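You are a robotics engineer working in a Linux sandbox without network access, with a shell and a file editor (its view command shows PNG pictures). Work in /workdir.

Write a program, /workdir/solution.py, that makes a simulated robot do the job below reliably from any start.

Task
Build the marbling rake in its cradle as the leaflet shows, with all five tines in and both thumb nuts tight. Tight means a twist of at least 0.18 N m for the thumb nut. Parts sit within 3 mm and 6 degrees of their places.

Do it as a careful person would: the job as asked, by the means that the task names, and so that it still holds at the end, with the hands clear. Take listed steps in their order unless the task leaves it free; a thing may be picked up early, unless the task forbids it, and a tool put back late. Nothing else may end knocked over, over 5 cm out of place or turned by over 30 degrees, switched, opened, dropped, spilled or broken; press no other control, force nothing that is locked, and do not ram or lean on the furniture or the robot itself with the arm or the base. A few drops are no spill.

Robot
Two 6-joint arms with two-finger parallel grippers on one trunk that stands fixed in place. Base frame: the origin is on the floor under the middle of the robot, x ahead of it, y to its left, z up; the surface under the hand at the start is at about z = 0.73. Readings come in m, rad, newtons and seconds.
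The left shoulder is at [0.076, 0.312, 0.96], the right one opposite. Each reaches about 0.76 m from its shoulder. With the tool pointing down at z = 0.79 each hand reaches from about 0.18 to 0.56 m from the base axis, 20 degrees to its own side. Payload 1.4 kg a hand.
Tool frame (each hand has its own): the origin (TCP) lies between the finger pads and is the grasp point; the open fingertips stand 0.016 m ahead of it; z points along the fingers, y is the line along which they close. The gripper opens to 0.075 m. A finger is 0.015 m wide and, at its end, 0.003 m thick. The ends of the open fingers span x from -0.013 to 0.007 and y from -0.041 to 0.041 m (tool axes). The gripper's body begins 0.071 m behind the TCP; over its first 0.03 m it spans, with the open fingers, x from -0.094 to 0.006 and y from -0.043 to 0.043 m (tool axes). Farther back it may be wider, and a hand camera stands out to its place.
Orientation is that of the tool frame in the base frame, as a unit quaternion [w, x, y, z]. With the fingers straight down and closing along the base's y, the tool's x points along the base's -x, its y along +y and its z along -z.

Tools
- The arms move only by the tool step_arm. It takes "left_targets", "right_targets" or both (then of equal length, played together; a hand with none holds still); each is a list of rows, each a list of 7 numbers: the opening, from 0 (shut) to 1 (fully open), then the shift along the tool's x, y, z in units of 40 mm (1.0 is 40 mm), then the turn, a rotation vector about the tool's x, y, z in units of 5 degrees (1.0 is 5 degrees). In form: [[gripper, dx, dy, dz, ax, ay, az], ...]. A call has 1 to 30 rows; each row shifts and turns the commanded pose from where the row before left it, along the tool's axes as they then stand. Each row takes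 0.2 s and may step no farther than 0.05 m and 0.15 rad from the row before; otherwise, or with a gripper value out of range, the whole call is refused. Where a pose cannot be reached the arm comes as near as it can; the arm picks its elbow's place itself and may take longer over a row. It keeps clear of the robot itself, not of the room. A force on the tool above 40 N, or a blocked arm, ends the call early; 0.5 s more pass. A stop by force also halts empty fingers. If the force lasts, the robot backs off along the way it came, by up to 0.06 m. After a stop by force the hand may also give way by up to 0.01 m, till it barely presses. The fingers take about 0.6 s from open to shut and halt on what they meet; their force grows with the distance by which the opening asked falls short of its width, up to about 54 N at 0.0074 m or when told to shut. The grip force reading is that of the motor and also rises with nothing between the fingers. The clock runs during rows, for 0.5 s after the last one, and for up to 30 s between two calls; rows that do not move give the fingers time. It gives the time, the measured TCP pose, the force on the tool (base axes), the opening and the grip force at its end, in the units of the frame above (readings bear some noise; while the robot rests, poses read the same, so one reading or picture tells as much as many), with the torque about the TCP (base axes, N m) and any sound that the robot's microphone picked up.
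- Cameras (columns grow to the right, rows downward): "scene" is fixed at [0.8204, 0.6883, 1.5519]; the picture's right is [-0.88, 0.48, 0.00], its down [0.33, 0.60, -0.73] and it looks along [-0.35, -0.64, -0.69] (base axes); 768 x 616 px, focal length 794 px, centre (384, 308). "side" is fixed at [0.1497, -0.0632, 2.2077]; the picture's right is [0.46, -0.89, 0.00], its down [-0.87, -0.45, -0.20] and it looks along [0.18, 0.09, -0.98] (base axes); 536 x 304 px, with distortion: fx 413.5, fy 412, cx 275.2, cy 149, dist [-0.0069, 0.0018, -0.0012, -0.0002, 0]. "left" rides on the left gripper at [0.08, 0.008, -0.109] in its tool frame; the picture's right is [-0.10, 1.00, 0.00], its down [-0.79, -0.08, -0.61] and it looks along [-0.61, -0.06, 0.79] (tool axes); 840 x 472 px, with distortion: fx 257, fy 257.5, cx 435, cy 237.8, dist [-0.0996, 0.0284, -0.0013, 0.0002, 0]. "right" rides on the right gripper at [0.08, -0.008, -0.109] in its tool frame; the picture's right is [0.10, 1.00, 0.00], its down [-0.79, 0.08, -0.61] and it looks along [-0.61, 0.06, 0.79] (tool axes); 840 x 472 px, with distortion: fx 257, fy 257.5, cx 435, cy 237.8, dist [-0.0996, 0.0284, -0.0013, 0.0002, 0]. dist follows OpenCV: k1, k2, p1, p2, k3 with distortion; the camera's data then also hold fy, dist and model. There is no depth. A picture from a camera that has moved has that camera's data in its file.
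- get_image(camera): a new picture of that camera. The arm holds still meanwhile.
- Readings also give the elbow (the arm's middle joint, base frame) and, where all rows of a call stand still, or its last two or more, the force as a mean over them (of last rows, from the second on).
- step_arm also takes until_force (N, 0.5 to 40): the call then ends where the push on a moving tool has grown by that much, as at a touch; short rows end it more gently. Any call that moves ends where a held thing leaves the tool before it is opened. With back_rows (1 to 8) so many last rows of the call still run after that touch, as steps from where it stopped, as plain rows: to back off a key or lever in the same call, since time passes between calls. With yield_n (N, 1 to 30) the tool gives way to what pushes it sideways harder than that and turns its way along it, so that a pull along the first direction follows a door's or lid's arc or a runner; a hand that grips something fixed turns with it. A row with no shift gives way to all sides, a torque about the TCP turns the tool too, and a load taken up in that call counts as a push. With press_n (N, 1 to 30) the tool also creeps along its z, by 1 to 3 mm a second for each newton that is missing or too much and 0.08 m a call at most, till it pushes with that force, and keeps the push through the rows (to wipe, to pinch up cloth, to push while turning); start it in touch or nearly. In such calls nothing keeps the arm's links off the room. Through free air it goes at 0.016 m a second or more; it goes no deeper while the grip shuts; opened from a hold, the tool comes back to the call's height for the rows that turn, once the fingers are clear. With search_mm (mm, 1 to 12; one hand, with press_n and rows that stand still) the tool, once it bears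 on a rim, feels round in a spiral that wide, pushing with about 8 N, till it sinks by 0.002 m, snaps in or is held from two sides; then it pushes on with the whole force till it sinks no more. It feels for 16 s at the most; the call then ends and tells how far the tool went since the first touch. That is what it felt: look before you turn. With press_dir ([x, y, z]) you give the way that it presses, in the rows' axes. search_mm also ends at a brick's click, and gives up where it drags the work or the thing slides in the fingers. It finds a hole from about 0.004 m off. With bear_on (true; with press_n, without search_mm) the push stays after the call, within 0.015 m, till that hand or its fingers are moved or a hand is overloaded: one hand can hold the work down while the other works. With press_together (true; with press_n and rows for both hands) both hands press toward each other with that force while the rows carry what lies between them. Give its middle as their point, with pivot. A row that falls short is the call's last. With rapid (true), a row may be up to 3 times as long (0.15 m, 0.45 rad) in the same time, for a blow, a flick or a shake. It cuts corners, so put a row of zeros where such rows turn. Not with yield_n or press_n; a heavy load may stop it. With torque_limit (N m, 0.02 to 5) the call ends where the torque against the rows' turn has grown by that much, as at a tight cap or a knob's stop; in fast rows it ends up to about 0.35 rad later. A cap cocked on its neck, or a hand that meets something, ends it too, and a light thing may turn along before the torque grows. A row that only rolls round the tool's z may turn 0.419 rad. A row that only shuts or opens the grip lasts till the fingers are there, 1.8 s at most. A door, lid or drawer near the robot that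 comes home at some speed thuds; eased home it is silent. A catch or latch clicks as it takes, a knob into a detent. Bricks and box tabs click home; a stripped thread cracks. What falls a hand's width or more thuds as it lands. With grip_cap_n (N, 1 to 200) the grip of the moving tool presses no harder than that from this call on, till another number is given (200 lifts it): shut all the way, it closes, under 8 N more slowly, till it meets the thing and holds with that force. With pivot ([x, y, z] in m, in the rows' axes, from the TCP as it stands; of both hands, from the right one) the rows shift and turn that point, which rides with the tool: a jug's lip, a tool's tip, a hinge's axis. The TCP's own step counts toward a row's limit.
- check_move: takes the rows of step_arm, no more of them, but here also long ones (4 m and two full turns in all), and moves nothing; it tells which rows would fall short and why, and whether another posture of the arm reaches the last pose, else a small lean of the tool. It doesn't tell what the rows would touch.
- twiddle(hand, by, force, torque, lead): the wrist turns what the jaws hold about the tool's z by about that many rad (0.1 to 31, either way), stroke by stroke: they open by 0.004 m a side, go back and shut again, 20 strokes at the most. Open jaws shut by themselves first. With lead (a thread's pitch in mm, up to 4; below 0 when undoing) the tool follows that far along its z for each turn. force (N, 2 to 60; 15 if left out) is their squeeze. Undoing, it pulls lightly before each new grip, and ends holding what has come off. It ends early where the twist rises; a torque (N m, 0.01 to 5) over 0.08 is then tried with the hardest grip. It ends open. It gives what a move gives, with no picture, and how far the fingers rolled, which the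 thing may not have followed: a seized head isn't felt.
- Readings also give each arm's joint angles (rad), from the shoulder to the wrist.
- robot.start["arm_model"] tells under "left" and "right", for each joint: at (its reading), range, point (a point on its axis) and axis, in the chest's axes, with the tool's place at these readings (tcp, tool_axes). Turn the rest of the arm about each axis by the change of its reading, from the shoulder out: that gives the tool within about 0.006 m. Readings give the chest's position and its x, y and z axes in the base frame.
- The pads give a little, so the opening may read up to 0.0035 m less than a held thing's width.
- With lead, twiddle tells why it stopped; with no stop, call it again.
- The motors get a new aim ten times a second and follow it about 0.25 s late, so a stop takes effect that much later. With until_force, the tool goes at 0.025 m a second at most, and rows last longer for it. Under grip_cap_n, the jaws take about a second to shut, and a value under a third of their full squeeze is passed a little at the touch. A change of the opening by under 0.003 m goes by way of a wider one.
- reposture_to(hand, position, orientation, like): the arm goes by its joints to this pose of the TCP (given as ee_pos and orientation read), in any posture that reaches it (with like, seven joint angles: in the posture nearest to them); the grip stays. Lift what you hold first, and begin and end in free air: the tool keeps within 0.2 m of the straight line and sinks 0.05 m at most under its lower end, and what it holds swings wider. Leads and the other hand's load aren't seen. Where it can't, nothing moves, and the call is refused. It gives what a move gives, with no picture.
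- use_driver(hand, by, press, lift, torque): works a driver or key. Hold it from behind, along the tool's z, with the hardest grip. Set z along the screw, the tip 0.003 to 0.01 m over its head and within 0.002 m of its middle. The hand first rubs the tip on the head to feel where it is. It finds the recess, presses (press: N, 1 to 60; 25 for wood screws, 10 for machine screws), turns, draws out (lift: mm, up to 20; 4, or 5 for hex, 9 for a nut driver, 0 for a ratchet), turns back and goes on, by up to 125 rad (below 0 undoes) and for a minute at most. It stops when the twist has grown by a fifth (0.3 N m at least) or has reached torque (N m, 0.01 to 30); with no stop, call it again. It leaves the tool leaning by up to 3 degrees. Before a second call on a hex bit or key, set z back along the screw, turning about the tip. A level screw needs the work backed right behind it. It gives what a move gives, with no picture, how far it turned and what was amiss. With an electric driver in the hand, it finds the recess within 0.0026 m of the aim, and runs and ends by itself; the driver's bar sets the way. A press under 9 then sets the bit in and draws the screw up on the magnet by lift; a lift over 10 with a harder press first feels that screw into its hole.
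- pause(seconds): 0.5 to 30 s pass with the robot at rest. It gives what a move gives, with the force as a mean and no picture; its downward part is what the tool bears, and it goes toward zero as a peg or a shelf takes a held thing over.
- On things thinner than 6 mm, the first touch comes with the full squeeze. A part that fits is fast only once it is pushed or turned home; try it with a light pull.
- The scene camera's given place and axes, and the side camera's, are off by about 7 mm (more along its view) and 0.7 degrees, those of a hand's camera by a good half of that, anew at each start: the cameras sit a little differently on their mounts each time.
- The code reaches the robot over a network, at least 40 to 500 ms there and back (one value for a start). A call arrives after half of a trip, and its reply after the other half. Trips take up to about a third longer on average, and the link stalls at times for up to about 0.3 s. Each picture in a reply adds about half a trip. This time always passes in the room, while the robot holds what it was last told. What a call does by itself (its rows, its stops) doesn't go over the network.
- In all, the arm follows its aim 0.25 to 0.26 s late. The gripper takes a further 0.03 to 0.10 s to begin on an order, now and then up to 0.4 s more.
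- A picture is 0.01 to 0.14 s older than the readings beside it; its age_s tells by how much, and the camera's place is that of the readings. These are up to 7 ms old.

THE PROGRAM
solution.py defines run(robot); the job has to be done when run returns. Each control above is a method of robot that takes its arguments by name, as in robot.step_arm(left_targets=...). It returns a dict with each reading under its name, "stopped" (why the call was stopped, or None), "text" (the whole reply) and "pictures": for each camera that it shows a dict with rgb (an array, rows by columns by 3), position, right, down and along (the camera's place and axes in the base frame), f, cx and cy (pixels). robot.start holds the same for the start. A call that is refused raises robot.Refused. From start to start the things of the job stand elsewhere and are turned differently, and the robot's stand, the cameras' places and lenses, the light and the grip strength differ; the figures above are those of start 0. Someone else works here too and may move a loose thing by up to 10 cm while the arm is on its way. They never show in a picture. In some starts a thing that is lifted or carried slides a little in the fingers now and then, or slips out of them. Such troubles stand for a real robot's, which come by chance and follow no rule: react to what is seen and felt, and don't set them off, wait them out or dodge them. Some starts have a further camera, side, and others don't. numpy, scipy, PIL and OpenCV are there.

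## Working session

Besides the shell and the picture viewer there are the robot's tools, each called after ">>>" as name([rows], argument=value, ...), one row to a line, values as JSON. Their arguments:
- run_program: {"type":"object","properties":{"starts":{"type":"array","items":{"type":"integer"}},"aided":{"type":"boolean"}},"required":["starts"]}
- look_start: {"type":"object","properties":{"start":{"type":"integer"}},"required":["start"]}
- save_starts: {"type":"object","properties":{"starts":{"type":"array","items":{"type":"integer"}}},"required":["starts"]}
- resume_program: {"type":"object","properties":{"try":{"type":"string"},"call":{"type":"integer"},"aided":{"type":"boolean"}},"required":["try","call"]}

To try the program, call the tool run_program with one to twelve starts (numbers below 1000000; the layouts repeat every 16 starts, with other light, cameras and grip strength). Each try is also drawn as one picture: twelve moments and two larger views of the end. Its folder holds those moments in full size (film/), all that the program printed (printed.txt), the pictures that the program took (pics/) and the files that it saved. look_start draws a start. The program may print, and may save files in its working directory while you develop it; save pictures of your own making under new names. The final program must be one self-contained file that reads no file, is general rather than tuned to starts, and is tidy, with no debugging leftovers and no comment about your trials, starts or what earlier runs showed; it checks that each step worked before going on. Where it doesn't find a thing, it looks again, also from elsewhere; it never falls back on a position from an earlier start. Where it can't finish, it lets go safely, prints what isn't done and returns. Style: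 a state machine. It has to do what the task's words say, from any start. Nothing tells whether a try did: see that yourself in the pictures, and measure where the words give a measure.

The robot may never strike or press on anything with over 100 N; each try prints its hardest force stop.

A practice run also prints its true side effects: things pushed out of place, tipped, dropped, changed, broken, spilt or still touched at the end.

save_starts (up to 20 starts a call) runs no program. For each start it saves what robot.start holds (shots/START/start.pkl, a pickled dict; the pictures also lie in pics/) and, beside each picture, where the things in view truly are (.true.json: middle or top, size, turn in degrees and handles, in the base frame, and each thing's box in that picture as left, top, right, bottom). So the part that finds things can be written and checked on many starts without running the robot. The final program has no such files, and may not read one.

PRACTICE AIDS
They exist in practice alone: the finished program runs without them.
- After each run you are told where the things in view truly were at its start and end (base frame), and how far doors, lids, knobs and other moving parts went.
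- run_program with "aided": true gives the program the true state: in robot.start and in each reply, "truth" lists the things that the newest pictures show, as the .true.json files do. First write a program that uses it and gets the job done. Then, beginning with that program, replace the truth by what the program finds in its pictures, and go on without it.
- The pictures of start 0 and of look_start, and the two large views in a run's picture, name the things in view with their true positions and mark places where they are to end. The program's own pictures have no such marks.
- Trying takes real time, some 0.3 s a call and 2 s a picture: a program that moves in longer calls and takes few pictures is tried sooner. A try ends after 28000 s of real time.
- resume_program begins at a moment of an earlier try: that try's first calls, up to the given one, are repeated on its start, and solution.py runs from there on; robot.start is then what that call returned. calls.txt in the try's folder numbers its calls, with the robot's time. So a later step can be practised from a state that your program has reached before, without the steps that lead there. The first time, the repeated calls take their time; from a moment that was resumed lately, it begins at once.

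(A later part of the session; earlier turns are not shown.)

```bash
cd /workdir && cat src/a_geometry.py src/b_vision.py
```

```text
"""Builds the marbling rake in its cradle: round tines, flat tines, handle bar, thumb nuts.

All places are given in the jig's frame: the origin lies on the floor under the middle of the
rake head, y runs along the rake head, x away from the robot and z up.  The hand cameras find
their own pose against a model of the jig, which also calibrates the soft arms as they work.
"""
import enum
import itertools

import cv2
import numpy as np
from scipy.spatial import ConvexHull
from scipy.spatial.transform import Rotation

MM = 0.001
DEG = np.pi / 180
UP = np.array([0.0, 0.0, 1.0])


# ---------------------------------------------------------------- poses

def turn(vector):
    return Rotation.from_rotvec(vector).as_matrix()


def turn_vector(matrix):
    return Rotation.from_matrix(matrix).as_rotvec()


def pose_of(position=(0, 0, 0), axes=None):
    pose = np.eye(4)
    pose[:3, 3] = position
    if axes is not None:
        u, _, v = np.linalg.svd(axes)
        pose[:3, :3] = u @ v
    return pose


def flat_pose(x, y, z, yaw=0.0):
    return pose_of((x, y, z), turn(UP * yaw))


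def inverse(pose):
    result = np.eye(4)
    result[:3, :3] = pose[:3, :3].T
    result[:3, 3] = -pose[:3, 3] @ pose[:3, :3]
    return result


def carry(pose, points):
    return np.asarray(points) @ pose[:3, :3].T + pose[:3, 3]


def carry_each(poses, points):
    return points @ poses[:, :3, :3].transpose(0, 2, 1) + poses[:, None, :3, 3]


def poses_of(positions, axes):
    poses = np.tile(np.eye(4), (len(positions), 1, 1))
    poses[:, :3, 3], poses[:, :3, :3] = positions, axes
    return poses


def spun(vector, centre=(0, 0, 0)):
    """The pose that turns about a centre."""
    return displaced(np.eye(4), np.r_[0, 0, 0, vector], centre)


def displaced(pose, twist, centre=None):
    """The pose turned by twist[3:] about the centre and shifted by twist[:3]."""
    centre = pose[:3, 3] if centre is None else np.asarray(centre)
    spin = turn(twist[3:])
    result = np.eye(4)
    result[:3, :3] = spin @ pose[:3, :3]
    result[:3, 3] = centre + spin @ (pose[:3, 3] - centre) + twist[:3]
    return result


def shifted(pose, shift):
    return displaced(pose, np.r_[shift, 0, 0, 0])


def twist_between(start, end, point=(0, 0, 0)):
    """Shift of a point that rides with the pose, and the turn, from one pose to another."""
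    return np.r_[carry(end, point) - carry(start, point), turn_vector(end[:3, :3] @ start[:3, :3].T)]


def spread(shift, angle):
    """A covariance of twists from standard deviations."""
    return np.diag(np.r_[np.broadcast_to(shift, 3), np.broadcast_to(angle, 3)] ** 2)


def spread_in(pose, shift, angle):
    """A covariance of twists from standard deviations along a pose's own axes."""
    axes = np.kron(np.eye(2), pose[:3, :3])
    return axes @ spread(shift, angle) @ axes.T


def tilt_of(pose):
    return float(np.arccos(np.clip(pose[2, 2], -1, 1)))


def yaw_of(pose):
    return float(np.arctan2(pose[1, 0] - pose[0, 1], pose[0, 0] + pose[1, 1]))


def wrapped(angle, period=2 * np.pi):
    return (angle + period / 2) % period - period / 2


def heading_of(tool):
    """The direction in which the tool leans, or would lean: square to the line along which it closes."""
    return float(np.arctan2(-tool[0, 1], tool[1, 1]))


def tool_axes(yaw, lean):
    """Fingers down and closing level, leaning away from the camera toward the direction yaw."""
    return turn(UP * yaw) @ turn([0, -lean, 0]) @ np.diag([-1.0, 1.0, -1.0])


# ---------------------------------------------------------------- shapes

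def box(xs, ys, zs):
    return np.array(list(itertools.product(xs, ys, zs)), float)


def ring(x, y, z, radius, count=24):
    angles = np.arange(count) * 2 * np.pi / count
    return np.c_[x + radius * np.cos(angles), y + radius * np.sin(angles), np.full(count, z)]


def rod(x, y, *levels, count=24):
    """An upright body of revolution from (z, radius) pairs."""
    return np.vstack([ring(x, y, z, radius, count) for z, radius in levels])


def along(start, end, spacing):
    count = max(1, int(np.linalg.norm(end - start) / spacing))
    return start + ((np.arange(count) + 0.5) / count)[:, None] * (end - start)


class Shape:
    """A union of convex pieces, with outlines (marks) drawn on its faces."""

    def __init__(self, pieces, marks=(), spacing=2 * MM):
        self.pieces = pieces
        planes, samples = [], []
        self.hulls = [ConvexHull(vertices) for vertices in pieces]
        for vertices, hull in zip(pieces, self.hulls):
            planes.append(np.unique(hull.equations.round(7), axis=0))
            for face, neighbours in enumerate(hull.neighbors):
                for k, other in enumerate(neighbours):
                    normals = hull.equations[[face, other], :3]
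                    if other > face and normals[0] @ normals[1] < 0.9999:
                        start, end = vertices[np.delete(hull.simplices[face], k)]
                        samples.append(self._edge(start, end, normals, spacing))
        for outline in marks:
            for start, end in zip(outline, np.roll(outline, 1, axis=0)):
                samples.append(self._edge(start, end, np.zeros((2, 3)), spacing))
        self.planes = np.vstack(planes)
        self.first = np.cumsum([0] + [len(p) for p in planes[:-1]])
        self.points, self.tangents, self.side_a, self.side_b = np.split(np.vstack(samples), 4, axis=1)
        self.sharp = (self.side_a * self.side_b).sum(1) < 0.6
        corners = np.vstack(pieces + [self.points])
        self.skin = corners[np.unique((corners / (3 * MM)).round(), axis=0, return_index=True)[1]]
        self.low, self.high = corners.min(0), corners.max(0)

    @staticmethod
    def _edge(start, end, normals, spacing):
        points = along(start, end, spacing)
        rest = np.r_[(end - start) / np.linalg.norm(end - start), normals.ravel()]
        return np.c_[points, np.tile(rest, (len(points), 1))]

    def distance(self, points):
        """A lower bound of each point's distance from the shape; below zero inside it."""
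        heights = points @ self.planes[:, :3].T + self.planes[:, 3]
        return np.maximum.reduceat(heights, self.first, axis=-1).min(-1)

    def nearest(self, points, limit):
        """The least distance of any of the points, as far as it is below the limit."""
        near = points[((points > self.low - limit) & (points < self.high + limit)).all(1)]
        return min(limit, self.distance(near).min()) if len(near) else limit

    def hides(self, points, eye, margin):
        """Which points the shape, grown by the margin, hides from the eye."""
        here = points @ self.planes[:, :3].T + self.planes[:, 3] - margin
        there = self.planes[:, :3] @ eye + self.planes[:, 3] - margin
        crossing = here / (here - there + 1e-12)
        enter = np.maximum.reduceat(np.where(there <= here, crossing, 0), self.first, axis=1)
        leave = np.minimum.reduceat(np.where(there > here, crossing, 1), self.first, axis=1)
        return (np.maximum(enter, 0) < np.minimum(leave, 1)).any(1)

    def outline(self, eyes):
        """Which edge samples make a line in a picture taken from an eye, or from each of several."""
        facing_a, facing_b = (eyes @ side.T - (self.points * side).sum(1) for side in (self.side_a, self.side_b))
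        return np.where(self.sharp, np.maximum(facing_a, facing_b) >= 0, facing_a * facing_b < 0)

    def surface(self, count, pieces):
        """Points spread evenly over the outside of the first so many pieces, and their normals."""
        random = np.random.RandomState(0)
        triangles = np.vstack([hull.points[hull.simplices] for hull in self.hulls[:pieces]])
        normals = np.vstack([hull.equations[:, :3] for hull in self.hulls[:pieces]])
        areas = np.linalg.norm(np.cross(triangles[:, 1] - triangles[:, 0], triangles[:, 2] - triangles[:, 0]), axis=1)
        chosen = np.searchsorted(np.cumsum(areas) / areas.sum(), (np.arange(count) + 0.5) / count)
        points = (triangles[chosen] * random.dirichlet(np.ones(3), count)[..., None]).sum(1)
        outside = self.distance(points + 0.1 * MM * normals[chosen]) > 0
        return points[outside], normals[chosen[outside]]


def clearance(bodies, obstacles, limit=0.02):
    """The least distance between two lists of (shape, pose), as far as it is below the limit."""
    for (shape, pose), (other, other_pose) in itertools.product(bodies, obstacles):
        relative = inverse(other_pose) @ pose
        middle = carry(relative, (shape.low + shape.high) / 2)
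        outside = np.maximum(np.maximum(other.low - middle, middle - other.high), 0)
        if np.linalg.norm(outside) < np.linalg.norm(shape.high - shape.low) / 2 + max(limit, 0):
            limit = min(limit, other.nearest(carry(relative, shape.skin), max(limit, 0)),
                        shape.nearest(carry(inverse(relative), other.skin), max(limit, 0)))
    return limit


# ---------------------------------------------------------------- the jig and the parts

TABLE_Z, BOARD_Z, POST_Z, RAKE_Z, STUD_Z = 0.730, 0.741, 0.793, 0.795, 0.830
BOARD_X, BOARD_Y = (-0.090, 0.160), (-0.280, 0.280)
STUD_YS = (0.078, -0.078)
SEAT_YS = {"round": (0.052, 0.0, -0.052), "flat": (0.026, -0.026)}
POSTS = (("round", -0.035, 0.220), ("round", -0.035, 0.165), ("round", -0.035, -0.220),
         ("flat", 0.025, 0.195), ("flat", -0.035, -0.165))
HEAD_HEIGHT, TINE_LENGTH = 0.014, 0.050
BAR_THICKNESS, HANDLE_HEIGHT = 0.010, 0.048
NUT_RADIUS, BOSS_HEIGHT, NUT_HEIGHT = 0.0144, 0.005, 0.017

RAKE_PIECES = [box((-0.016, 0.016), (-0.096, 0.096), (0.779, RAKE_Z))] + [
    rod(0, y, (RAKE_Z, 0.004), (STUD_Z - 0.001, 0.004), (STUD_Z, 0.0031), count=16) for y in STUD_YS]
RAKE_HOLES = [ring(0, y, RAKE_Z, 0.0026, 12) for y in SEAT_YS["round"]] + [
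    box((-0.0018, 0.0018), (y - 0.0063, y + 0.0063), (RAKE_Z,))[[0, 1, 3, 2]] for y in SEAT_YS["flat"]]
RAKE = Shape(RAKE_PIECES, RAKE_HOLES)
CRADLE_PIECES = [box((-0.027, 0.027), (s * 0.068, s * 0.1078), (BOARD_Z, 0.7909)) for s in (1, -1)]
DARK_PIECES = CRADLE_PIECES + [box((-0.022, 0.022), (-0.068, 0.068), (BOARD_Z,))]
JIG = Shape([box(BOARD_X, BOARD_Y, (TABLE_Z, BOARD_Z))] + RAKE_PIECES + CRADLE_PIECES
            + [box((x - 0.013, x + 0.013), (y - 0.013, y + 0.013), (BOARD_Z, POST_Z)) for _, x, y in POSTS],
            RAKE_HOLES, 3 * MM)
TABLE_AND_LEAFLET = Shape([box((-0.6, 0.6), (-1, 1), (0.6, TABLE_Z)),
                           np.vstack([box((0.19, 0.6), (-0.4, 0.4), (TABLE_Z,)),
                                      box((0.30, 0.6), (-0.4, 0.4), (1.0,))])], spacing=1.0)
TRUNK = Shape([box((-0.12, 0.145), (-0.44, 0.44), (0.76, 0.88)), rod(0, 0, (0.88, 0.06), (1.6, 0.06), count=8)], spacing=1.0)

# A tine's origin lies under its head; that of the handle bar and of a nut in its bottom face.
SHAPES = {
    "round": Shape([rod(0, 0, (0, 0.007), (HEAD_HEIGHT - 0.0004, 0.007)),
                    rod(0, 0, (0, 0.0025), (-0.044, 0.0025), (-TINE_LENGTH, 0.0005), count=16)], spacing=1.5 * MM),
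    "flat": Shape([box((-0.006, 0.006), (-0.008, 0.008), (0, HEAD_HEIGHT - 0.0004)),
                   np.vstack([box((-0.0015, 0.0015), (-0.006, 0.006), (0, -0.044)),
                              box((-0.0004, 0.0004), (-0.003, 0.003), (-TINE_LENGTH,))])], spacing=1.5 * MM),
    "handle": Shape([box((-0.014, 0.014), (-0.096, 0.096), (0, BAR_THICKNESS)),
                     np.vstack([box((-0.007, 0.007), (-0.026, 0.026), (BAR_THICKNESS,)),
                                box((-0.007, 0.007), (-0.032, 0.032), (0.040,)),
                                box((-0.007, 0.007), (-0.0305, 0.0305), (0.045,)),
                                box((-0.006, 0.006), (-0.026, 0.026), (HANDLE_HEIGHT - 0.0003,))])],
                    [ring(0, y, BAR_THICKNESS, 0.0042, 12) for y in STUD_YS]),
    "nut": Shape([rod(0, 0, (BOSS_HEIGHT, NUT_RADIUS), (NUT_HEIGHT, NUT_RADIUS), count=36),
                  rod(0, 0, (0, 0.007), (BOSS_HEIGHT, 0.007))],
                 [ring(0, 0, z, 0.0041, 16) for z in (0, NUT_HEIGHT)], 1.5 * MM),
}

# ---------------------------------------------------------------- the hand, in the tool's frame

FULL_OPENING = 0.075
FINGERTIP = np.array([0.006, 0.0, 0.016])
FINGERTIP_THICKNESS = 0.0034
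FINGER_SECTIONS = ((0.016, -0.004, FINGERTIP_THICKNESS), (-0.004, -0.020, 0.0085), (-0.038, -0.048, 0.022),
                   (-0.058, -0.088, 0.026), (-0.072, -0.090, 0.026))


def finger_shape(side):
    sections = [box((back, FINGERTIP[0]), (0, side * thickness), (z,)) for z, back, thickness in FINGER_SECTIONS]
    return Shape([np.vstack(pair) for pair in zip(sections, sections[1:])], spacing=4 * MM)


FINGERS = {side: finger_shape(side) for side in (1, -1)}
PALM = Shape([box((-0.094, 0.006), (-0.043, 0.043), (-0.101, -0.066)),
              rod(-0.044, 0, (-0.101, 0.031), (-0.240, 0.031), count=12)], spacing=8 * MM)
CAMERA_HOUSING = Shape([box((-0.015, 0.080), (-0.012, 0.012), (-0.122, -0.109)),
                        box((0.072, 0.102), (-0.021, 0.021), (-0.132, -0.103))], spacing=6 * MM)

ARM_LINK = Shape([box((-0.05, 0.31), (-0.05, 0.05), (-0.05, 0.05))], spacing=1.0)


def hand_bodies(tool, opening):
    """(shape, pose) of the fingers and the palm."""
    return [(FINGERS[s], tool @ pose_of((0, s * opening / 2, 0))) for s in (1, -1)] + [(PALM, tool)]


# ---------------------------------------------------------------- pictures

class View:
    """A picture with its lens and the camera's pose."""

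    def __init__(self, picture):
        self.rgb = np.asarray(picture["rgb"])
        self.size = np.array(self.rgb.shape[1::-1])
        self.pose = pose_of(picture["position"], np.array([picture["right"], picture["down"], picture["along"]]).T)
        self.focal = np.array([picture["f"], picture.get("fy", picture["f"])], float)
        self.centre = np.array([picture["cx"], picture["cy"]]) - 0.5
        self.lens = np.array(picture.get("dist", np.zeros(5)), float)
        self.tone = cv2.GaussianBlur(np.sqrt(self.rgb.astype(np.float32) / 255), (0, 0), 0.7)
        self.blockers, self.placed, self.doubt = [], True, np.zeros((6, 6))
        self._directions = None
        steps = np.linalg.norm(self.tone[::3, 1::3][:, :-1] - self.tone[::3, 2::3][:, :len(self.tone[0, 1::3]) - 1], axis=2)
        self.faint = float(np.clip(3.5 * np.median(steps), 0.008, 0.03))

    @property
    def eye(self):
        return self.pose[:3, 3]

    def project(self, points):
        local = (points - self.eye) @ self.pose[:3, :3]
        depth = np.maximum(local[..., 2], 1e-3)
        x, y = np.clip(local[..., 0] / depth, -3, 3), np.clip(local[..., 1] / depth, -3, 3)
        k1, k2, p1, p2, k3 = self.lens
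        r2 = x * x + y * y
        gain = 1 + r2 * (k1 + r2 * (k2 + r2 * k3))
        return np.stack([x * gain + 2 * p1 * x * y + p2 * (r2 + 2 * x * x),
                         y * gain + p1 * (r2 + 2 * y * y) + 2 * p2 * x * y], -1) * self.focal + self.centre

    def rays(self, pixels):
        matrix = np.array([[self.focal[0], 0, self.centre[0]], [0, self.focal[1], self.centre[1]], [0, 0, 1]])
        flat = cv2.undistortPointsIter(np.array(pixels, float).reshape(-1, 1, 2), matrix, self.lens, None, None,
                                       (cv2.TERM_CRITERIA_COUNT, 40, 0)).reshape(-1, 2)
        rays = np.c_[flat, np.ones(len(flat))] @ self.pose[:3, :3].T
        return rays / np.linalg.norm(rays, axis=1, keepdims=True)

    def frames(self, points, border=4):
        pixels = self.project(points)
        ahead = (points - self.eye) @ self.pose[:3, 2] > 0.02
        return ahead & (pixels > border).all(-1) & (pixels < self.size - 1 - border).all(-1)

    def unhidden(self, points, bodies, margin=0.5 * MM):
        free = np.ones(len(points), bool)
        for shape, pose in bodies:
            back = inverse(pose)
            free[free] = ~shape.hides(carry(back, points[free]), carry(back, self.eye), margin)
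        return free

    def shows(self, points, bodies):
        return self.frames(points) & self.unhidden(points, bodies + self.blockers)

    def doubt_at(self, point):
        """The covariance of the camera's twist, taken about another point."""
        lever = np.eye(6)
        lever[:3, 3:] = np.cross(np.eye(3), point - self.eye).T
        return lever @ self.doubt @ lever.T

    def normals(self, points, tangents):
        step = self.project(points + 1e-4 * tangents) - self.project(points)
        return step[..., ::-1] * [-1, 1] / (np.linalg.norm(step, axis=-1, keepdims=True) + 1e-12)

    def cover(self, pieces, margin):
        """A mask of the pixels that show any of the convex pieces, widened by so many pixels."""
        mask = np.zeros(self.rgb.shape[:2], np.uint8)
        for vertices in pieces:
            points = np.vstack([vertices, *((1 - share) * vertices + share * vertices[k] for share in (1 / 3, 2 / 3)
                                            for k in range(0, len(vertices), len(vertices) // 8 + 1))])
            points = points[(points - self.eye) @ self.pose[:3, 2] > 0.01]
            if len(points):
                cv2.fillConvexPoly(mask, cv2.convexHull(self.project(points).round().astype(np.int32)), 1)
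        return cv2.dilate(mask, np.ones((2 * margin + 1,) * 2, np.uint8)) > 0

    def edge_samples(self, shape, pose, others=(), border=4):
        """Points and tangents of a shape's edges that this picture should show, a few pixels apart."""
        eye = carry(inverse(pose), self.eye)
        chosen = np.flatnonzero(shape.outline(eye))
        chosen = chosen[self.frames(carry(pose, shape.points[chosen]), border)]
        points, tangents = carry(pose, shape.points[chosen]), shape.tangents[chosen] @ pose[:3, :3].T
        slope = np.arctan2(*self.normals(points, tangents).T) % np.pi
        cells = np.c_[self.project(points) // 4, slope // 0.8]
        order = np.argsort(np.linalg.norm(points - self.eye, axis=1))
        seen = order[~shape.hides(shape.points[chosen[order]], eye, -0.1 * MM)]
        seen = seen[np.unique(cells[seen], axis=0, return_index=True)[1]]
        seen = seen[self.unhidden(points[seen], others, 0.0)]
        seen = seen[self.unhidden(points[seen], self.blockers, 1.2 * MM)]
        return points[seen], tangents[seen]

    def edges_near(self, pixels, normals, reach):
        """For each pixel the offsets along its normal of the three strongest edges, and their weights."""
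        offsets = np.arange(-reach - 1, reach + 1.01, 0.5)
        across = normals[:, ::-1] * [1, -1]
        profile = 0
        for aside in (-1.2, 0, 1.2):
            spots = (pixels[:, None] + aside * across[:, None] + offsets[:, None] * normals[:, None]).astype(np.float32)
            profile = profile + cv2.remap(self.tone, spots, None, cv2.INTER_CUBIC, borderMode=cv2.BORDER_REPLICATE) / 3
        contrast = np.linalg.norm(profile[:, 2:] - profile[:, :-2], axis=2)
        slope = np.linalg.norm(profile[:, 2:] ** 2 - profile[:, :-2] ** 2, axis=2)
        before, here, after = slope[:, :-2], slope[:, 1:-1], slope[:, 2:]
        strength = np.where((here >= before) & (here > after), contrast[:, 1:-1], 0)
        places = offsets[2:-2] + 0.25 * np.clip((before - after) / np.minimum(before - 2 * here + after, -1e-9), -1, 1)
        best = np.argsort(-strength, axis=1)[:, :3]
        strength = np.take_along_axis(strength, best, 1)
        return np.take_along_axis(places, best, 1), np.clip((strength / self.faint - 0.5) / 1.5, 0, 1)

    def directions(self, blur):
        """The edges' directions as doubled angles, blurred."""
        if self._directions is None:
            smooth = cv2.GaussianBlur(self.tone, (0, 0), 0.8)
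            gx, gy = (cv2.Sobel(smooth, cv2.CV_32F, *order) / 8 for order in ((1, 0), (0, 1)))
            xx, yy, xy = (gx * gx).sum(2), (gy * gy).sum(2), (gx * gy).sum(2)
            self._directions = np.dstack([xx - yy, 2 * xy]) / (xx + yy + self.faint ** 2)[..., None]
        return cv2.GaussianBlur(self._directions, (0, 0), blur)


def doubled(normals):
    x, y = normals[..., 0], normals[..., 1]
    return np.stack([x * x - y * y, 2 * x * y], -1)


def look_up(image, pixels):
    """The image's values at pixels of the shape (rows, columns, 2); zero outside it."""
    pixels = pixels.astype(np.float32)
    return np.concatenate([cv2.remap(image, pixels[k:k + 30000], None, cv2.INTER_LINEAR)
                           for k in range(0, len(pixels), 30000)])


def twisted(points, twists, centre):
    """The points under each of several twists."""
    return (points - centre) @ turn(twists[:, 3:]).transpose(0, 2, 1) + centre + twists[:, None, :3]


class Fit:
    """Aligns a shape's edges with those in some pictures, by a twist about a centre."""

    PIXEL_NOISE = 1.0

    def __init__(self, shape, pose, views, prior, centre=None, others=()):
        self.shape, self.start, self.views, self.prior, self.others = shape, pose, views, prior, others
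        self.centre = pose[:3, 3].copy() if centre is None else np.array(centre)
        self.twist = np.zeros(6)
        self.information = np.zeros((6, 6))
        self.support, self.count = 0.0, 0

    @property
    def pose(self):
        return displaced(self.start, self.twist, self.centre)

    @property
    def covariance(self):
        return np.linalg.inv(self.information + np.linalg.inv(self.prior))

    def _samples(self, border):
        """Per picture: the visible edge points, carried back to the starting pose, and their normals."""
        pose = self.pose
        back = self.start @ inverse(pose)
        for view in self.views:
            points, tangents = view.edge_samples(self.shape, pose, self.others, border)
            if len(points) > 3:
                yield view, carry(back, points), view.normals(points, tangents)

    def search(self, blurs=(8, 6, 4, 4, 3, 3, 2, 1.5), tries=900, seed=0):
        """A rough search through the prior's range, by drawing twists and keeping the best."""
        random = np.random.RandomState(seed)
        samples = []
        for view, points, normals in self._samples(-20):
            few = random.permutation(len(points))[:200]
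            samples.append((view, points[few], doubled(normals[few])))
        if not samples:
            return self
        mean, covariance, stiffness = self.twist, self.prior, np.linalg.inv(self.prior)
        for blur in blurs:
            twists = random.multivariate_normal(mean, covariance, tries)
            score = sum((look_up(view.directions(blur), view.project(twisted(points, twists, self.centre))) * way)
                        .sum(2).mean(1) for view, points, way in samples) / len(samples)
            score -= 0.002 * (twists @ stiffness * twists).sum(1)
            best = twists[np.argsort(-score)[:tries // 22]]
            mean, covariance = best.mean(0), 1.5 * np.cov(best.T) + 0.03 * covariance
        self.twist = mean
        return self

    def refine(self, reach=4.0):
        """Robust least squares on the distances between the shape's edges and the pictures'."""
        stiffness = np.linalg.inv(self.prior)
        nudges = np.vstack([np.zeros(6), 1e-5 * np.eye(6)])
        for reach, widths in ((reach, np.linspace(reach / 2, 1.0, 5)), (2.0, (0.7, 0.5, 0.5))):
            found = []
            for view, points, normals in self._samples(4):
                pixels = view.project(twisted(points, self.twist[None], self.centre)[0])
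                offsets, weights = view.edges_near(pixels, normals, reach)
                found.append((view, points, normals, (pixels * normals).sum(1)[:, None] + offsets, weights))
            if not found:
                self.information, self.support, self.count = np.zeros((6, 6)), 0.0, 0
                return self
            for width in widths:
                self.information, pull, hits = np.zeros((6, 6)), np.zeros(6), []
                for view, points, normals, places, weights in found:
                    reached = (view.project(twisted(points, self.twist + nudges, self.centre)) * normals).sum(2)
                    slopes = (reached[1:] - reached[0]).T / 1e-5
                    misses = reached[0][:, None] - places
                    shares = weights / (1 + (misses / width) ** 2) ** 2
                    pick = shares.argmax(1)[:, None]
                    miss, share, weight = (np.take_along_axis(a, pick, 1)[:, 0] for a in (misses, shares, weights))
                    share = np.sqrt(share * weight) / self.PIXEL_NOISE ** 2
                    self.information += slopes.T @ (slopes * share[:, None])
                    pull += slopes.T @ (share * miss)
                    hits.append(np.minimum(2 * weight, 1) * (abs(miss) < 0.8))
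                self.twist = self.twist - np.linalg.solve(self.information + stiffness, pull + stiffness @ self.twist)
        hits = np.concatenate(hits)
        self.support, self.count = float(hits.mean()), len(hits)
        return self

    def solve(self, good, searches=3, blurs=(8, 6, 4, 4, 3, 3, 2, 1.5)):
        """Refines from the starting pose, and searches more widely while the edges do not bear it out."""
        self.refine()
        best = (self.support, self.count, self.twist, self.information)
        for seed in range(searches):
            if best[0] >= good:
                break
            self.twist = np.zeros(6)
            self.search(blurs, seed=seed).refine()
            if self.support > best[0]:
                best = (self.support, self.count, self.twist, self.information)
        self.support, self.count, self.twist, self.information = best
        return self


def find_jig(view, slack):
    """The jig's pose in the frame of a picture's camera data, which may be off by the angle slack, or None."""
    middle = np.array([0.0, 0.0, 0.77])
    spots = np.array(list(itertools.product(np.arange(0.36, 0.72, 0.008), np.arange(-0.32, 0.32, 0.008))))
    directions, candidates = view.directions(3.5), []
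    for yaw in np.arange(-24, 25, 4) * DEG:
        pose = flat_pose(0.53, 0, 0, yaw)
        points, tangents = view.edge_samples(JIG, pose, border=-200)
        few = np.random.RandomState(0).permutation(len(points))[:220]
        ways = doubled(view.normals(points[few], tangents[few]))
        moved = points[few] + np.c_[spots - pose[:2, 3], np.zeros(len(spots))][:, None]
        scores = (look_up(directions, view.project(moved)) * ways).sum(2).mean(1)
        candidates += [(scores[k], flat_pose(*spots[k], 0, yaw)) for k in np.argsort(-scores)[:2]]
    for _, pose in sorted(candidates, key=lambda c: -c[0])[:4]:
        fit = Fit(JIG, pose, [view], spread(0.012, (slack, slack, 0.04)), carry(pose, middle)).solve(0.7, 2)
        if fit.support > 0.5 and fit.count > 250:
            return fit.pose
    return None


def fingertip_pixel(grey, expected):
    """Where a dark fingertip ends against a brighter background near the expected pixel, or None."""
    zoom, (left, top) = 8, expected.round().astype(int) - 22
    patch = cv2.resize(grey[top:top + 44, left:left + 44], None, fx=zoom, fy=zoom, interpolation=cv2.INTER_CUBIC)
    dark, bright = np.percentile(patch, 3), np.median(patch[:len(patch) // 2])
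    _, labels, stats, _ = cv2.connectedComponentsWithStats((patch < (dark + bright) / 2).astype(np.uint8))
    if bright < 1.45 * dark or len(stats) < 2:
        return None
    rows, columns = np.nonzero(labels == 1 + stats[1:, cv2.CC_STAT_AREA].argmax())
    tip, lower = (columns[rows == rows.min() + int(depth * zoom)] for depth in (1.5, 7))
    if rows.min() < zoom or not 2 * zoom < len(tip) < 7 * zoom or not 5 * zoom < len(lower) < 13 * zoom:
        return None
    return (np.array([tip.mean(), rows.min() - 0.5]) + 0.5) / zoom - 0.5 + [left, top]
```

```bash
cd /workdir && cat src/b_search.py src/c_arm.py
```

```text
# ---------------------------------------------------------------- finding loose parts

# A part's colour: rows (brightness, red over green, green over blue, offset) that are all above zero on it.
# The three are logarithms, taken against the grey board in the same picture.
TINTS = {"round": [(0, -10, 0, -3.0)],
         "flat": [(0, 0, 10, -6.8)],
         "handle": [(0, 20, 0, -3.5), (0, 20, -20, 1.3), (-10, 0, 0, -0.8)],
         "nut": [(-6, 0, 0, -2.2), (0, -20, 0, 3.0), (0, 10, 0, 2.5), (0, 0, -20, 3.8)]}
# How a part may come to rest: turns about its x and y in degrees.
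RESTS = {"round": [(0, -84), (0, 0), (0, 180)],
         "flat": [(0, -84), (84, 0), (0, 0), (0, 180)],
         "handle": [(0, 0), (0, 100)],
         "nut": [(0, 0), (0, 35), (0, 90), (0, 180)]}
FIELD = np.array([(-0.36, -0.48), (0.22, 0.48)])
BOARD_POINTS = box(np.arange(-0.08, 0.151, 0.01), np.arange(-0.27, 0.271, 0.01), (BOARD_Z,))


def pieces_of(bodies):
    return [carry(pose, piece) for shape, pose in bodies for piece in shape.pieces]


def ground_under(points):
    x, y = points[..., 0], points[..., 1]
    return np.where((x > BOARD_X[0]) & (x < BOARD_X[1]) & (abs(y) < BOARD_Y[1]), BOARD_Z, TABLE_Z)


class Search:
    """Seeks a kind of part in any pose, by its colour and its edges in several pictures."""

    def __init__(self, kind, things):
        self.kind, self.shape, self.things = kind, SHAPES[kind], things
        self.points, self.normals = self.shape.surface(90, 1 if kind in SEAT_YS else 2)
        self.middle, self.size = self.points.mean(0), np.linalg.norm(self.shape.high - self.shape.low)
        self.corners = np.vstack(self.shape.pieces)
        self.corners = self.corners[np.unique((self.corners / (5 * MM)).round(), axis=0, return_index=True)[1]]
        self.random = np.random.RandomState(0)
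        self.pictures = []

    def add(self, view):
        """Takes in a picture: +1 where it shows the part's colour, -1 where not, and 0 where it cannot tell."""
        board = BOARD_POINTS[view.shows(BOARD_POINTS + MM * UP, [(JIG, np.eye(4))] + self.things)]
        if len(board) < 20 or not view.placed:
            return
        red, green, blue = np.moveaxis(2 * np.log(view.tone + 0.02), 2, 0)
        tints = np.dstack([(red + green + blue) / 3, red - green, green - blue])
        tints -= np.median(look_up(tints, view.project(board)[None])[0], axis=0)
        rows = np.array(TINTS[self.kind], np.float32)
        signs = (tints @ rows[:, :3].T + rows[:, 3]).min(2).clip(-1, 1)
        alike = [thing for thing in self.things if thing[0] is self.shape]
        signs[view.cover(pieces_of(view.blockers), 4) | view.cover(pieces_of(alike) + DARK_PIECES * (self.kind == "nut"), 2)] = 0
        signs[view.cover(JIG.pieces[1:] + pieces_of(self.things), 1) & (signs < 0)] = 0
        self.pictures.append((view, signs))

    def colour_score(self, poses, pictures):
        points, normals = carry_each(poses, self.points), self.normals @ poses[:, :3, :3].transpose(0, 2, 1)
        total, weights = 0.0, 0.5
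        for view, signs in pictures:
            sights = view.eye - carry_each(poses, self.middle[None])
            distances = np.linalg.norm(sights[:, 0], axis=1)
            shares = 4 * (normals * sights).sum(2).clip(0) / distances[:, None]
            seen = look_up(signs, view.project(points))
            weight = np.minimum(view.focal[0] / distances / 1300, 1.5)
            total, weights = total + weight * (shares * seen).mean(1), weights + 0.5 * weight * (shares * abs(seen)).mean(1)
        corners = carry_each(poses, self.corners)
        gaps = (corners[..., 2] - ground_under(corners)).min(1)
        return total / weights * (1 - np.clip(gaps / 0.04, 0, 0.3)) + np.minimum(gaps + 1.5 * MM, 0) / 0.01

    def edge_score(self, poses, pictures, blur):
        total, order = 0.0, self.random.permutation(len(self.shape.points))
        for view, _ in pictures:
            eyes = np.einsum("kij,ki->kj", poses[:, :3, :3], view.eye - poses[:, :3, 3])
            chosen = order[np.argsort(~self.shape.outline(eyes)[:, order], axis=1, kind="stable")[:, :80]]
            points = carry_each(poses, self.shape.points[chosen])
            ways = doubled(view.normals(points, self.shape.tangents[chosen] @ poses[:, :3, :3].transpose(0, 2, 1)))
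            total = total + (look_up(view.directions(blur), view.project(points)) * ways).sum(2).mean(1)
        return total / len(pictures)

    def attitudes(self, count, rests):
        """Axes in which the part may lie, near one of the ways in which it comes to rest."""
        random, rests = self.random, np.array(rests) * DEG
        wobble = random.normal(size=(count, 3)) * random.choice((0.02, 0.12, 0.3), (count, 1), p=(0.45, 0.35, 0.2))
        return (turn(UP * random.uniform(0, 2 * np.pi, (count, 1))) @ turn(wobble)
                @ turn(np.c_[rests[random.randint(len(rests), size=count)], np.zeros(count)]))

    def guesses(self, view, signs, count):
        """Poses that would put the part on pixels of its colour."""
        pixels = np.argwhere(signs > 0.5)[:, ::-1]
        if len(pixels) < 8:
            return np.zeros((0, 4, 4))
        count *= 4
        rays, axes = view.rays(pixels[self.random.randint(len(pixels), size=count)]), self.attitudes(count, RESTS[self.kind])
        offsets = np.einsum("kij,kj->ki", axes, self.points[self.random.randint(len(self.points), size=count)])
        heights = self.random.choice((TABLE_Z, BOARD_Z, RAKE_Z, 0.82), count, p=(0.4, 0.45, 0.075, 0.075))
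        heights += offsets[:, 2] - (axes[:, 2] @ self.corners.T).min(1)
        places = view.eye + rays * ((view.eye[2] - heights) / np.maximum(-rays[:, 2], 0.01))[:, None] - offsets
        inside = ((places[:, :2] > FIELD[0]) & (places[:, :2] < FIELD[1])).all(1)
        return poses_of(places, axes)[inside][:count // 4]

    def evolve(self, poses, score, steps, kept):
        """Keeps the best poses and shakes them, less and less; gives the last of them, best first, and the best score."""
        for step in steps:
            best = poses[np.argsort(-score(poses, step))[:kept]]
            poses = np.repeat(best, 7, axis=0)
            shakes = self.random.normal(size=(len(poses), 6)) * step * self.random.uniform(0, 1.5, (len(poses), 1))
            axes = turn(shakes[:, 3:] * 2.5 / self.size) @ poses[:, :3, :3]
            middles = carry_each(poses, self.middle[None])[:, 0] + shakes[:, :3]
            poses = np.vstack([best, poses_of(middles - axes @ self.middle, axes)])
        scores = score(poses, steps[-1])
        return poses[np.argsort(-scores)], scores.max()

    def roughly(self):
        """The most likely pose by colour alone, and its score; None where no picture shows the colour."""
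        poses = np.vstack([np.zeros((0, 4, 4))] + [self.guesses(*picture, 4000 // len(self.pictures)) for picture in self.pictures])
        if not len(poses):
            return None, 0.0
        poses, score = self.evolve(poses, lambda poses, _: self.colour_score(poses, self.pictures), np.multiply((6, 5, 4, 3, 2, 2, 1), MM), 100)
        return poses[0], score

    def close_pictures(self, pose):
        """Up to three pictures that show the part in this pose well, the best first."""
        points, rated = carry(pose, self.points[::3]) + 2 * MM * UP, []
        for view, signs in self.pictures:
            share = view.shows(points, [(JIG, np.eye(4))] + self.things).mean()
            rated.append((share * view.focal[0] / np.linalg.norm(view.eye - points.mean(0)), view, signs))
        rated.sort(key=lambda entry: -entry[0])
        return [(view, signs) for worth, view, signs in rated[:3] if worth > 36 / min(self.size, 0.06)]

    def rule_out(self, pose):
        for view, signs in self.pictures:
            signs[view.cover(pieces_of([(self.shape, pose)]), 2) & (signs > 0)] = 0

    def exactly(self, pose, pictures):
        """The fit of the part's edges near a rough pose, whose axes may be wrong."""
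        def score(poses, step):
            return self.colour_score(poses, pictures) + 4 * self.edge_score(poses, pictures, 1 + 600 * step)

        fits, middle = [], carry(pose, self.middle)
        for axes in [np.tile(pose[:3, :3], (40, 1, 1))] + [self.attitudes(600, [rest]) for rest in RESTS[self.kind]]:
            poses = poses_of(middle - axes @ self.middle + self.random.normal(size=(len(axes), 3)) * 1.5 * MM, axes)
            best = self.evolve(poses, score, np.multiply((3, 2, 2, 1.5, 1, 0.7, 0.5), MM), 40)[0][0]
            fits.append(Fit(self.shape, best, [view for view, _ in pictures], spread(2 * MM, 0.06),
                            carry(best, self.middle), [(JIG, np.eye(4))] + self.things).refine(3))
        return max(fits, key=lambda fit: fit.support * fit.count ** 0.3)
# ---------------------------------------------------------------- the arms

class Chain:
    """An arm's nominal kinematics, in the base frame."""

    MOVING = [0, 1, 3, 4, 5, 6]

    def __init__(self, model, chest):
        self.rest = np.array(model["at"])[self.MOVING]
        self.low, self.high = np.array(model["range"])[self.MOVING].T
        self.points = carry(chest, np.array(model["point"])[self.MOVING])
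        axes = np.array(model["axis"])[self.MOVING] @ chest[:3, :3].T
        self.axes = axes / np.linalg.norm(axes, axis=1, keepdims=True)
        self.crosses = np.array([np.cross(np.eye(3), axis) for axis in self.axes])
        self.tool = chest @ pose_of(model["tcp"], np.array(model["tool_axes"]).T)

    def forward(self, joints):
        """The tool's pose, and the joints' points and axes."""
        angles = (joints - self.rest)[:, None, None]
        spins = np.eye(3) + np.sin(angles) * self.crosses + (1 - np.cos(angles)) * (self.crosses @ self.crosses)
        steps = np.tile(np.eye(4), (6, 1, 1))
        steps[:, :3, :3] = spins
        steps[:, :3, 3] = self.points - np.einsum("kij,kj->ki", spins, self.points)
        links = np.array(list(itertools.accumulate(steps, np.matmul)))
        points = np.einsum("kij,kj->ki", links[:, :3, :3], self.points) + links[:, :3, 3]
        return links[-1] @ self.tool, points, np.einsum("kij,kj->ki", links[:, :3, :3], self.axes)

    def jacobian(self, joints, point=(0, 0, 0)):
        tool, points, axes = self.forward(joints)
        return tool, np.vstack([np.cross(axes, carry(tool, point) - points).T, axes.T])

    def elbow_up(self, tools):
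        """Joint angles for an array of poses, in closed form; where they are out of reach the elbow is straight."""
        normal, roll_axis = self.axes[1], self.axes[5]
        outward = np.cross(normal, UP)
        wrist = self.points[5] + roll_axis * ((self.points[4] - self.points[5]) @ roll_axis)
        moves = tools @ inverse(self.tool)
        wrists, rolls = moves[..., :3, :] @ np.r_[wrist, 1] - self.points[0], moves[..., :3, :3] @ roll_axis
        outwards = wrists * (1, 1, 0) / np.linalg.norm(wrists[..., :2], axis=-1, keepdims=True)

        def in_plane(vectors, out):
            return vectors[..., 2] + 1j * (vectors * out).sum(-1)

        shoulder, upper, fore, hand = in_plane(np.diff([*self.points[:4], wrist], axis=0), outward)
        pitch = np.angle(in_plane(rolls, outwards) / in_plane(roll_axis, outward))
        span = in_plane(wrists, outwards) - hand * np.exp(1j * pitch) - shoulder
        bend = np.arccos(np.clip((abs(span) ** 2 - abs(upper) ** 2 - abs(fore) ** 2) / (2 * abs(upper * fore)), -1, 1))
        lift = np.angle(span / upper / (abs(upper) + abs(fore) * np.exp(1j * bend)))
        bend -= np.angle(fore / upper)
        normals = np.cross(UP, outwards)
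        hinge, marks = np.cross(normals, rolls), moves[..., :3, :3] @ self.axes[4]
        return self.rest + np.stack([
            self.axes[0, 2] * np.arctan2(outwards @ normal, outwards @ outward), lift, bend, wrapped(pitch - lift - bend),
            np.arcsin(roll_axis @ normal) - np.arcsin(np.clip((rolls * normals).sum(-1), -1, 1)),
            wrapped(np.arctan2((np.cross(hinge, marks) * rolls).sum(-1), (hinge * marks).sum(-1)) + self.rest[5]) - self.rest[5]], -1)

    def solve(self, target, joints):
        """Joint angles for the target near the given ones, or None."""
        scale = np.array([1, 1, 1, 0.2, 0.2, 0.2])
        last = np.inf
        for count in range(40):
            tool, slopes = self.jacobian(joints)
            miss = twist_between(tool, target) * scale
            size = np.linalg.norm(miss)
            if size < 2e-5:
                return joints
            if count > 6 and size > 0.97 * last:
                break
            last, slopes = size, slopes * scale[:, None]
            step = np.linalg.solve(slopes.T @ slopes + 2e-5 * np.eye(6), slopes.T @ miss)
            joints = np.clip(joints + step * min(1, 0.4 / abs(step).max()), self.low, self.high)
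        return None


class Calibration:
    """A Kalman filter for where the tool and its camera truly are, given the motors' angles."""

    OFFSETS, SAG, PLAY, BASE, FLANGE, MOUNT = (slice(0, 6), slice(6, 8), slice(8, 14), slice(14, 20),
                                               slice(20, 23), slice(23, 26))
    PLAY_SIZE = np.array([2.0, 2.0, 2.0, 3.0, 3.0, 4.0]) * 1e-3

    def __init__(self, chain, jig_in_base, mount):
        self.chain, self.base, self.mount = chain, inverse(jig_in_base), mount
        self.state = np.zeros(26)
        self.covariance = np.diag(np.r_[0.012, 0.02, 0.02, 0.04, 0.04, 0.06, 0.02, 0.02, self.PLAY_SIZE,
                                        0.015, 0.015, 0.006, 0.008, 0.012, 0.015, [0.003] * 3, [0.006] * 3] ** 2)
        self.last_joints = None

    def _parts(self, joints, state):
        _, points, _ = self.chain.forward(joints)
        overhang = np.linalg.norm(points[3, :2] - points[1:3, :2], axis=1) / 0.25 - (1.6, 0.9)
        offsets = state[self.OFFSETS] + state[self.PLAY]
        offsets[1:3] += state[self.SAG] * overhang
        base = self.base @ displaced(np.eye(4), state[self.BASE], self.chain.points[0])
        return offsets, base, pose_of(state[self.FLANGE])

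    def tool(self, joints, state=None):
        offsets, base, flange = self._parts(joints, self.state if state is None else state)
        return base @ self.chain.forward(joints + offsets)[0] @ flange

    def camera_in_tool(self, state=None):
        return displaced(self.mount, np.r_[0, 0, 0, (self.state if state is None else state)[self.MOUNT]], FINGERTIP)

    def camera(self, joints, state=None):
        return self.tool(joints, state) @ self.camera_in_tool(state)

    def jacobian(self, joints, point):
        offsets, base, flange = self._parts(joints, self.state)
        slopes = self.chain.jacobian(joints + offsets, carry(flange, point))[1]
        return np.kron(np.eye(2), base[:3, :3]) @ slopes

    def postures(self, tools):
        """Rough motor angles for an array of poses."""
        offsets, base, flange = self._parts(self.chain.rest, self.state)
        return self.chain.elbow_up(inverse(base) @ tools @ inverse(flange)) - self.state[self.OFFSETS]

    def joints_for(self, tool, near):
        """Motor angles that truly bring the tool to the pose, or None."""
        for _ in range(2):
            offsets, base, flange = self._parts(near, self.state)
            found = self.chain.solve(inverse(base) @ tool @ inverse(flange), near + offsets)
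            if found is None:
                return None
            near = found - offsets
        return near

    def _slopes(self, joints, state):
        camera = self.camera(joints, state)
        return camera, np.array([twist_between(camera, self.camera(joints, state + 1e-5 * unit)) / 1e-5
                                 for unit in np.eye(len(state))]).T

    def predict(self, joints):
        """The camera's expected pose and the covariance of its twist."""
        if self.last_joints is not None:
            kept = np.ones(len(self.state))
            kept[self.PLAY] = 0.85 * np.exp(-abs(joints - self.last_joints).max() / 0.4)
            self.state *= kept
            self.covariance *= np.outer(kept, kept)
            self.covariance[self.PLAY, self.PLAY] += np.diag((1 - kept[self.PLAY] ** 2) * self.PLAY_SIZE ** 2)
        self.last_joints = joints
        return self.belief(joints)

    def belief(self, joints):
        camera, slopes = self._slopes(joints, self.state)
        return camera, slopes @ self.covariance @ slopes.T + spread(0.3 * MM, 0.001)

    def update(self, joints, camera, information):
        """Takes in a camera pose that was measured with this information matrix."""
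        noise = np.linalg.inv(information + spread(1.0, 1.0)) + spread(0.05 * MM, 2e-4)
        state = self.state
        for _ in range(3):
            expected, slopes = self._slopes(joints, state)
            gain = self.covariance @ slopes.T @ np.linalg.inv(slopes @ self.covariance @ slopes.T + noise)
            state = self.state + gain @ (twist_between(expected, camera) + slopes @ (state - self.state))
        rest = np.eye(len(state)) - gain @ slopes
        self.state, self.covariance = state, rest @ self.covariance @ rest.T + gain @ noise @ gain.T


class Setback(Exception):
    """A step did not work out; the state machine decides how to go on."""


class Interrupted(Setback):
    """The robot ended a move early."""


class Arm:
    """Moves one hand to true poses, allowing for the friction in its soft joints, and takes its pictures."""

    FRICTION = np.array([6.2, 15.0, 5.0, 4.0, 4.5, 5.5]) * 1e-3
    BACKLASH = 0.0028

    def __init__(self, robot, side, jig_in_base):
        self.robot, self.side, self.sign = robot, side, 1 if side == "left" else -1
        start = robot.start
        self.first_view = View(start["pictures"][side])
        self.chain = Chain(start["arm_model"][side], pose_of(start["chest position"], np.array(start["chest axes"]).T))
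        self.joints = np.array(start[side + "_joint angles"])[Chain.MOVING]
        self.take(start)
        self.aim, self.bias = self.joints.copy(), np.zeros(6)
        self.command = self.chain.forward(self.aim)[0]
        mount = inverse(self.command) @ self.first_view.pose
        self.calibration = Calibration(self.chain, jig_in_base, mount)
        self.grip, self.held, self.parked = 1.0, None, True

    def take(self, reply, aims=()):
        """Reads the joints from a reply; the first link trails its motor by the backlash."""
        self.reply = reply
        joints = np.array(reply[self.side + "_joint angles"])[Chain.MOVING]
        tool, slopes = self.chain.jacobian(joints)
        slopes = slopes[:3]
        miss = np.array(reply[self.side + "_ee_pos"]) - tool[:3, 3]
        joints += slopes.T @ np.linalg.solve(slopes @ slopes.T + 0.03 * np.eye(3), miss)
        link = self.joints[0]
        for aim in aims:
            link = np.clip(link, aim[0] - 2 * self.FRICTION[0], aim[0] + 2 * self.FRICTION[0])
        joints[0] = np.clip(link, joints[0] - self.BACKLASH, joints[0] + self.BACKLASH)
        self.joints = joints
        self.opening = float(reply[self.side + "_width"])

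    @property
    def tool(self):
        return self.calibration.tool(self.joints)

    def joints_for(self, tool, near=None):
        return self.calibration.joints_for(tool, self.joints if near is None else near)

    def posture(self, tool):
        """Joint angles for the tool's pose with the elbow up, or None."""
        return self.joints_for(tool, np.clip(self.calibration.postures(tool), self.chain.low, self.chain.high))

    def ease(self, tools):
        """How well the arm takes each of an array of poses: 1 with room to spare, 0 at a joint's or the reach's end."""
        joints = self.calibration.postures(tools)
        room = np.minimum(joints - self.chain.low, self.chain.high - joints).min(-1)
        return np.minimum(np.minimum(room, (joints[..., 2] - 0.42) / 2) / 0.25, 1)

    def raised(self, joints, angle):
        """The joint angles with the shoulder drawn up and the hand's lean kept."""
        return np.clip(joints + angle * np.array([0, -1, 0, 1, 0, 0]), self.chain.low + 0.03, self.chain.high - 0.03)

    def play(self, aims, grips=None, **options):
        """Runs through joint aims, one row each unless a step is too long for that."""
        rows, marks, pose = [], [], self.command
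        for aim, grip in zip(aims, [self.grip] * len(aims) if grips is None else grips):
            start, target = pose, self.chain.forward(aim)[0]
            whole = twist_between(start, target)
            count = int(max(np.linalg.norm(whole[:3]) / 0.048, np.linalg.norm(whole[3:]) / 0.145)) + 1
            for k in range(1, count + 1):
                following = displaced(start, whole * k / count)
                step = inverse(pose) @ following
                rows.append([float(v) for v in (grip, *step[:3, 3] / 0.04, *turn_vector(step[:3, :3]) / (5 * DEG))])
                marks.append((following, aim, grip))
                pose = following
        for first in range(0, len(rows), 30):
            reply = self.robot.step_arm(**{self.side + "_targets": rows[first:first + 30]}, **options)
            self.take(reply, [aim for _, aim, _ in marks[first:first + 30]])
            self.command, self.aim, self.grip = marks[first:first + 30][-1]
            if reply["stopped"]:
                self.relax("the commanded pose is now the measured one" in reply["stopped"])
                raise Interrupted(f"the {self.side} arm was stopped: {reply['stopped']}")

    def relax(self, done):
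        """Sets the commanded pose to where the hand is, unless the robot has done so."""
        self.aim = self.joints.copy()
        self.command = self.chain.forward(self.aim)[0]
        if not done:
            x, y, z, w = Rotation.from_matrix(self.command[:3, :3]).as_quat()
            self.take(self.robot.reposture_to(hand=self.side, position=self.command[:3, 3].tolist(),
                                              orientation=[float(v) for v in (w, x, y, z)],
                                              like=self.reply[self.side + "_joint angles"]))

    def aims_along(self, path):
        """Joint aims that draw the joints along a path of joint angles, against their friction."""
        aims, ways, last = [], np.zeros(6), self.joints
        for joints in path:
            moving = abs(joints - last) > 0.0005
            ways, last = np.where(moving, np.sign(joints - last), ways), np.where(moving, joints, last)
            aims.append(joints + self.bias + ways * self.FRICTION)
        return aims

    def follow(self, path, free=True):
        """Follows joint angles; in free air, what is missed at the end corrects later aims."""
        self.play(self.aims_along(path))
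        if free:
            self.bias = np.clip(self.bias + np.clip(0.5 * (path[-1] - self.joints), -0.004, 0.004), -0.025, 0.025)

    def line(self, target, step=0.02, point=(0, 0, 0)):
        """Joint angles along a straight line of a point of the tool, easing out at the end."""
        start, near = self.tool, self.joints
        whole = twist_between(start, target, point)
        count = int(max(np.linalg.norm(whole[:3]), 0.22 * np.linalg.norm(whole[3:])) / step) + 1
        path = []
        for share in [*np.arange(1, count) / count, 1 - 0.45 / count, 1 - 0.1 / count, 1]:
            near = self.joints_for(displaced(start, whole * share, carry(start, point)), near)
            if near is None:
                raise Setback(f"the {self.side} arm cannot reach along a line")
            path.append(near)
        return path

    def glide(self, target, step=0.02, point=(0, 0, 0), free=True):
        self.follow(self.line(target, step, point), free)

    def swing(self, corners):
        """Moves through joint angles on straight lines between them, easing into each."""
        path, start = [], self.joints
        for end in corners:
            distance = np.linalg.norm((self.calibration.tool(end) - self.calibration.tool(start))[:3, 3])
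            count = int(max(abs(end - start).max() / 0.1, distance / 0.03)) + 3
            path += [start + share * (end - start) for share in np.sin(np.arange(1, count + 1) / count * np.pi / 2)]
            start = end
        self.follow(path)

    def misses(self, target, point, tolerance):
        return abs(twist_between(self.tool, target, point) / tolerance).max() > 1

    def settle(self, target, point, tolerance, rounds=4):
        """Brings a point of the tool to its place, within a tolerance for each part of the twist.

        The large joints stick and slip, so the last millimetres are left to the wrist where it can make them.
        """
        for _ in range(rounds):
            if not self.misses(target, point, tolerance):
                return
            miss = twist_between(self.tool, target, point) / tolerance
            slopes = self.calibration.jacobian(self.joints, point) / tolerance[:, None]
            for free in ([3, 4, 5], [0, 3, 4, 5], [0, 2, 3, 4, 5], [0, 1, 2, 3, 4, 5]):
                change = np.zeros(6)
                change[free] = np.linalg.lstsq(slopes[:, free], miss, rcond=None)[0]
                if abs(miss - slopes @ change).max() < 0.6:
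                    break
            change[abs(change) * abs(slopes).max(0) < 0.25] = 0
            self.follow([self.joints + 0.6 * change, self.joints + change])

    def set_grip(self, opening, **options):
        self.play([self.joints + self.bias] * 2, [float(np.clip(opening / FULL_OPENING, 0, 1))] * 2, **options)

    def bodies_at(self, tool, opening=None):
        held = [(self.held.shape, tool @ self.held.in_hand)] if self.held else []
        return hand_bodies(tool, self.opening if opening is None else opening) + [(CAMERA_HOUSING, tool)] + held

    def bodies(self):
        return self.bodies_at(self.tool)

    def links(self):
        """(shape, pose) of the upper arm and the forearm."""
        _, points, axes = self.chain.forward(self.joints)
        ways = np.diff(points[1:4], axis=0) - np.outer(np.diff(points[1:4], axis=0) @ axes[1], axes[1])
        ways /= np.linalg.norm(ways, axis=1, keepdims=True)
        return [(ARM_LINK, self.calibration.base @ pose_of(point, np.c_[way, axes[1], np.cross(way, axes[1])]))
                for point, way in zip(points[1:], ways)]

    def holds(self, width):
        return -4 * MM < self.opening - width < 2 * MM

    def mount_camera(self, views):
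        """Corrects the camera's place on the hand by where pictures show the open fingertips; False if they do not."""
        view, across = self.first_view, np.array([0, self.opening + FINGERTIP_THICKNESS, 0])
        view.pose = self.calibration.mount
        greys = [other.rgb.astype(np.float32).mean(2) for other in [view] + views]
        pixels = []
        for side in (-0.99, 0.99):
            found = (fingertip_pixel(grey, view.project(FINGERTIP + side * across / 2)) for grey in greys + [np.max(greys, axis=0)])
            found = np.array([pixel for pixel in found if pixel is not None]).reshape(-1, 2)
            agreeing = np.linalg.norm(found - found[:, None], axis=2) < 0.5
            if agreeing.sum() == len(found):
                return False
            pixels.append(found[agreeing[agreeing.sum(1).argmax()]].mean(0))
        first, second = view.rays(pixels)
        depths = np.linalg.lstsq(np.c_[-first, second], across, rcond=None)[0]
        offset = view.eye + (depths[0] * first + depths[1] * second) / 2 - FINGERTIP
        if np.linalg.norm(offset) > 0.02:
            return False
        self.calibration.mount[:3, 3] -= offset
        self.calibration.state[Calibration.FLANGE] += offset
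        return True

    def look(self, things, other_arm):
        """Takes a picture and places it against the jig, which the things and the other arm may hide in part."""
        view = View(self.robot.get_image(camera=self.side)["pictures"][self.side])
        view.pose, view.doubt = self.calibration.predict(self.joints)
        view.blockers = [body for body in self.bodies() if body[0] is not CAMERA_HOUSING] + other_arm
        rough = np.sqrt(view.doubt[3:, 3:].trace()) > 0.03
        fit = Fit(JIG, np.eye(4), [view], 2 * view.doubt, view.eye, things)
        fit.solve(0.8 if rough else 0.68, 5 if rough else 2, (10, 8, 6, 6, 4, 4, 3, 2, 1.5) if rough else (4, 3, 2, 1.5))
        view.support = fit.support
        view.placed = fit.support > 0.55 and fit.count > (300 if rough else 40)
        if view.placed:
            self.calibration.update(self.joints, inverse(fit.pose) @ view.pose, fit.information)
            view.pose, view.doubt = self.calibration.belief(self.joints)
        view.blockers = hand_bodies(self.tool, self.opening) + other_arm
        return view
```

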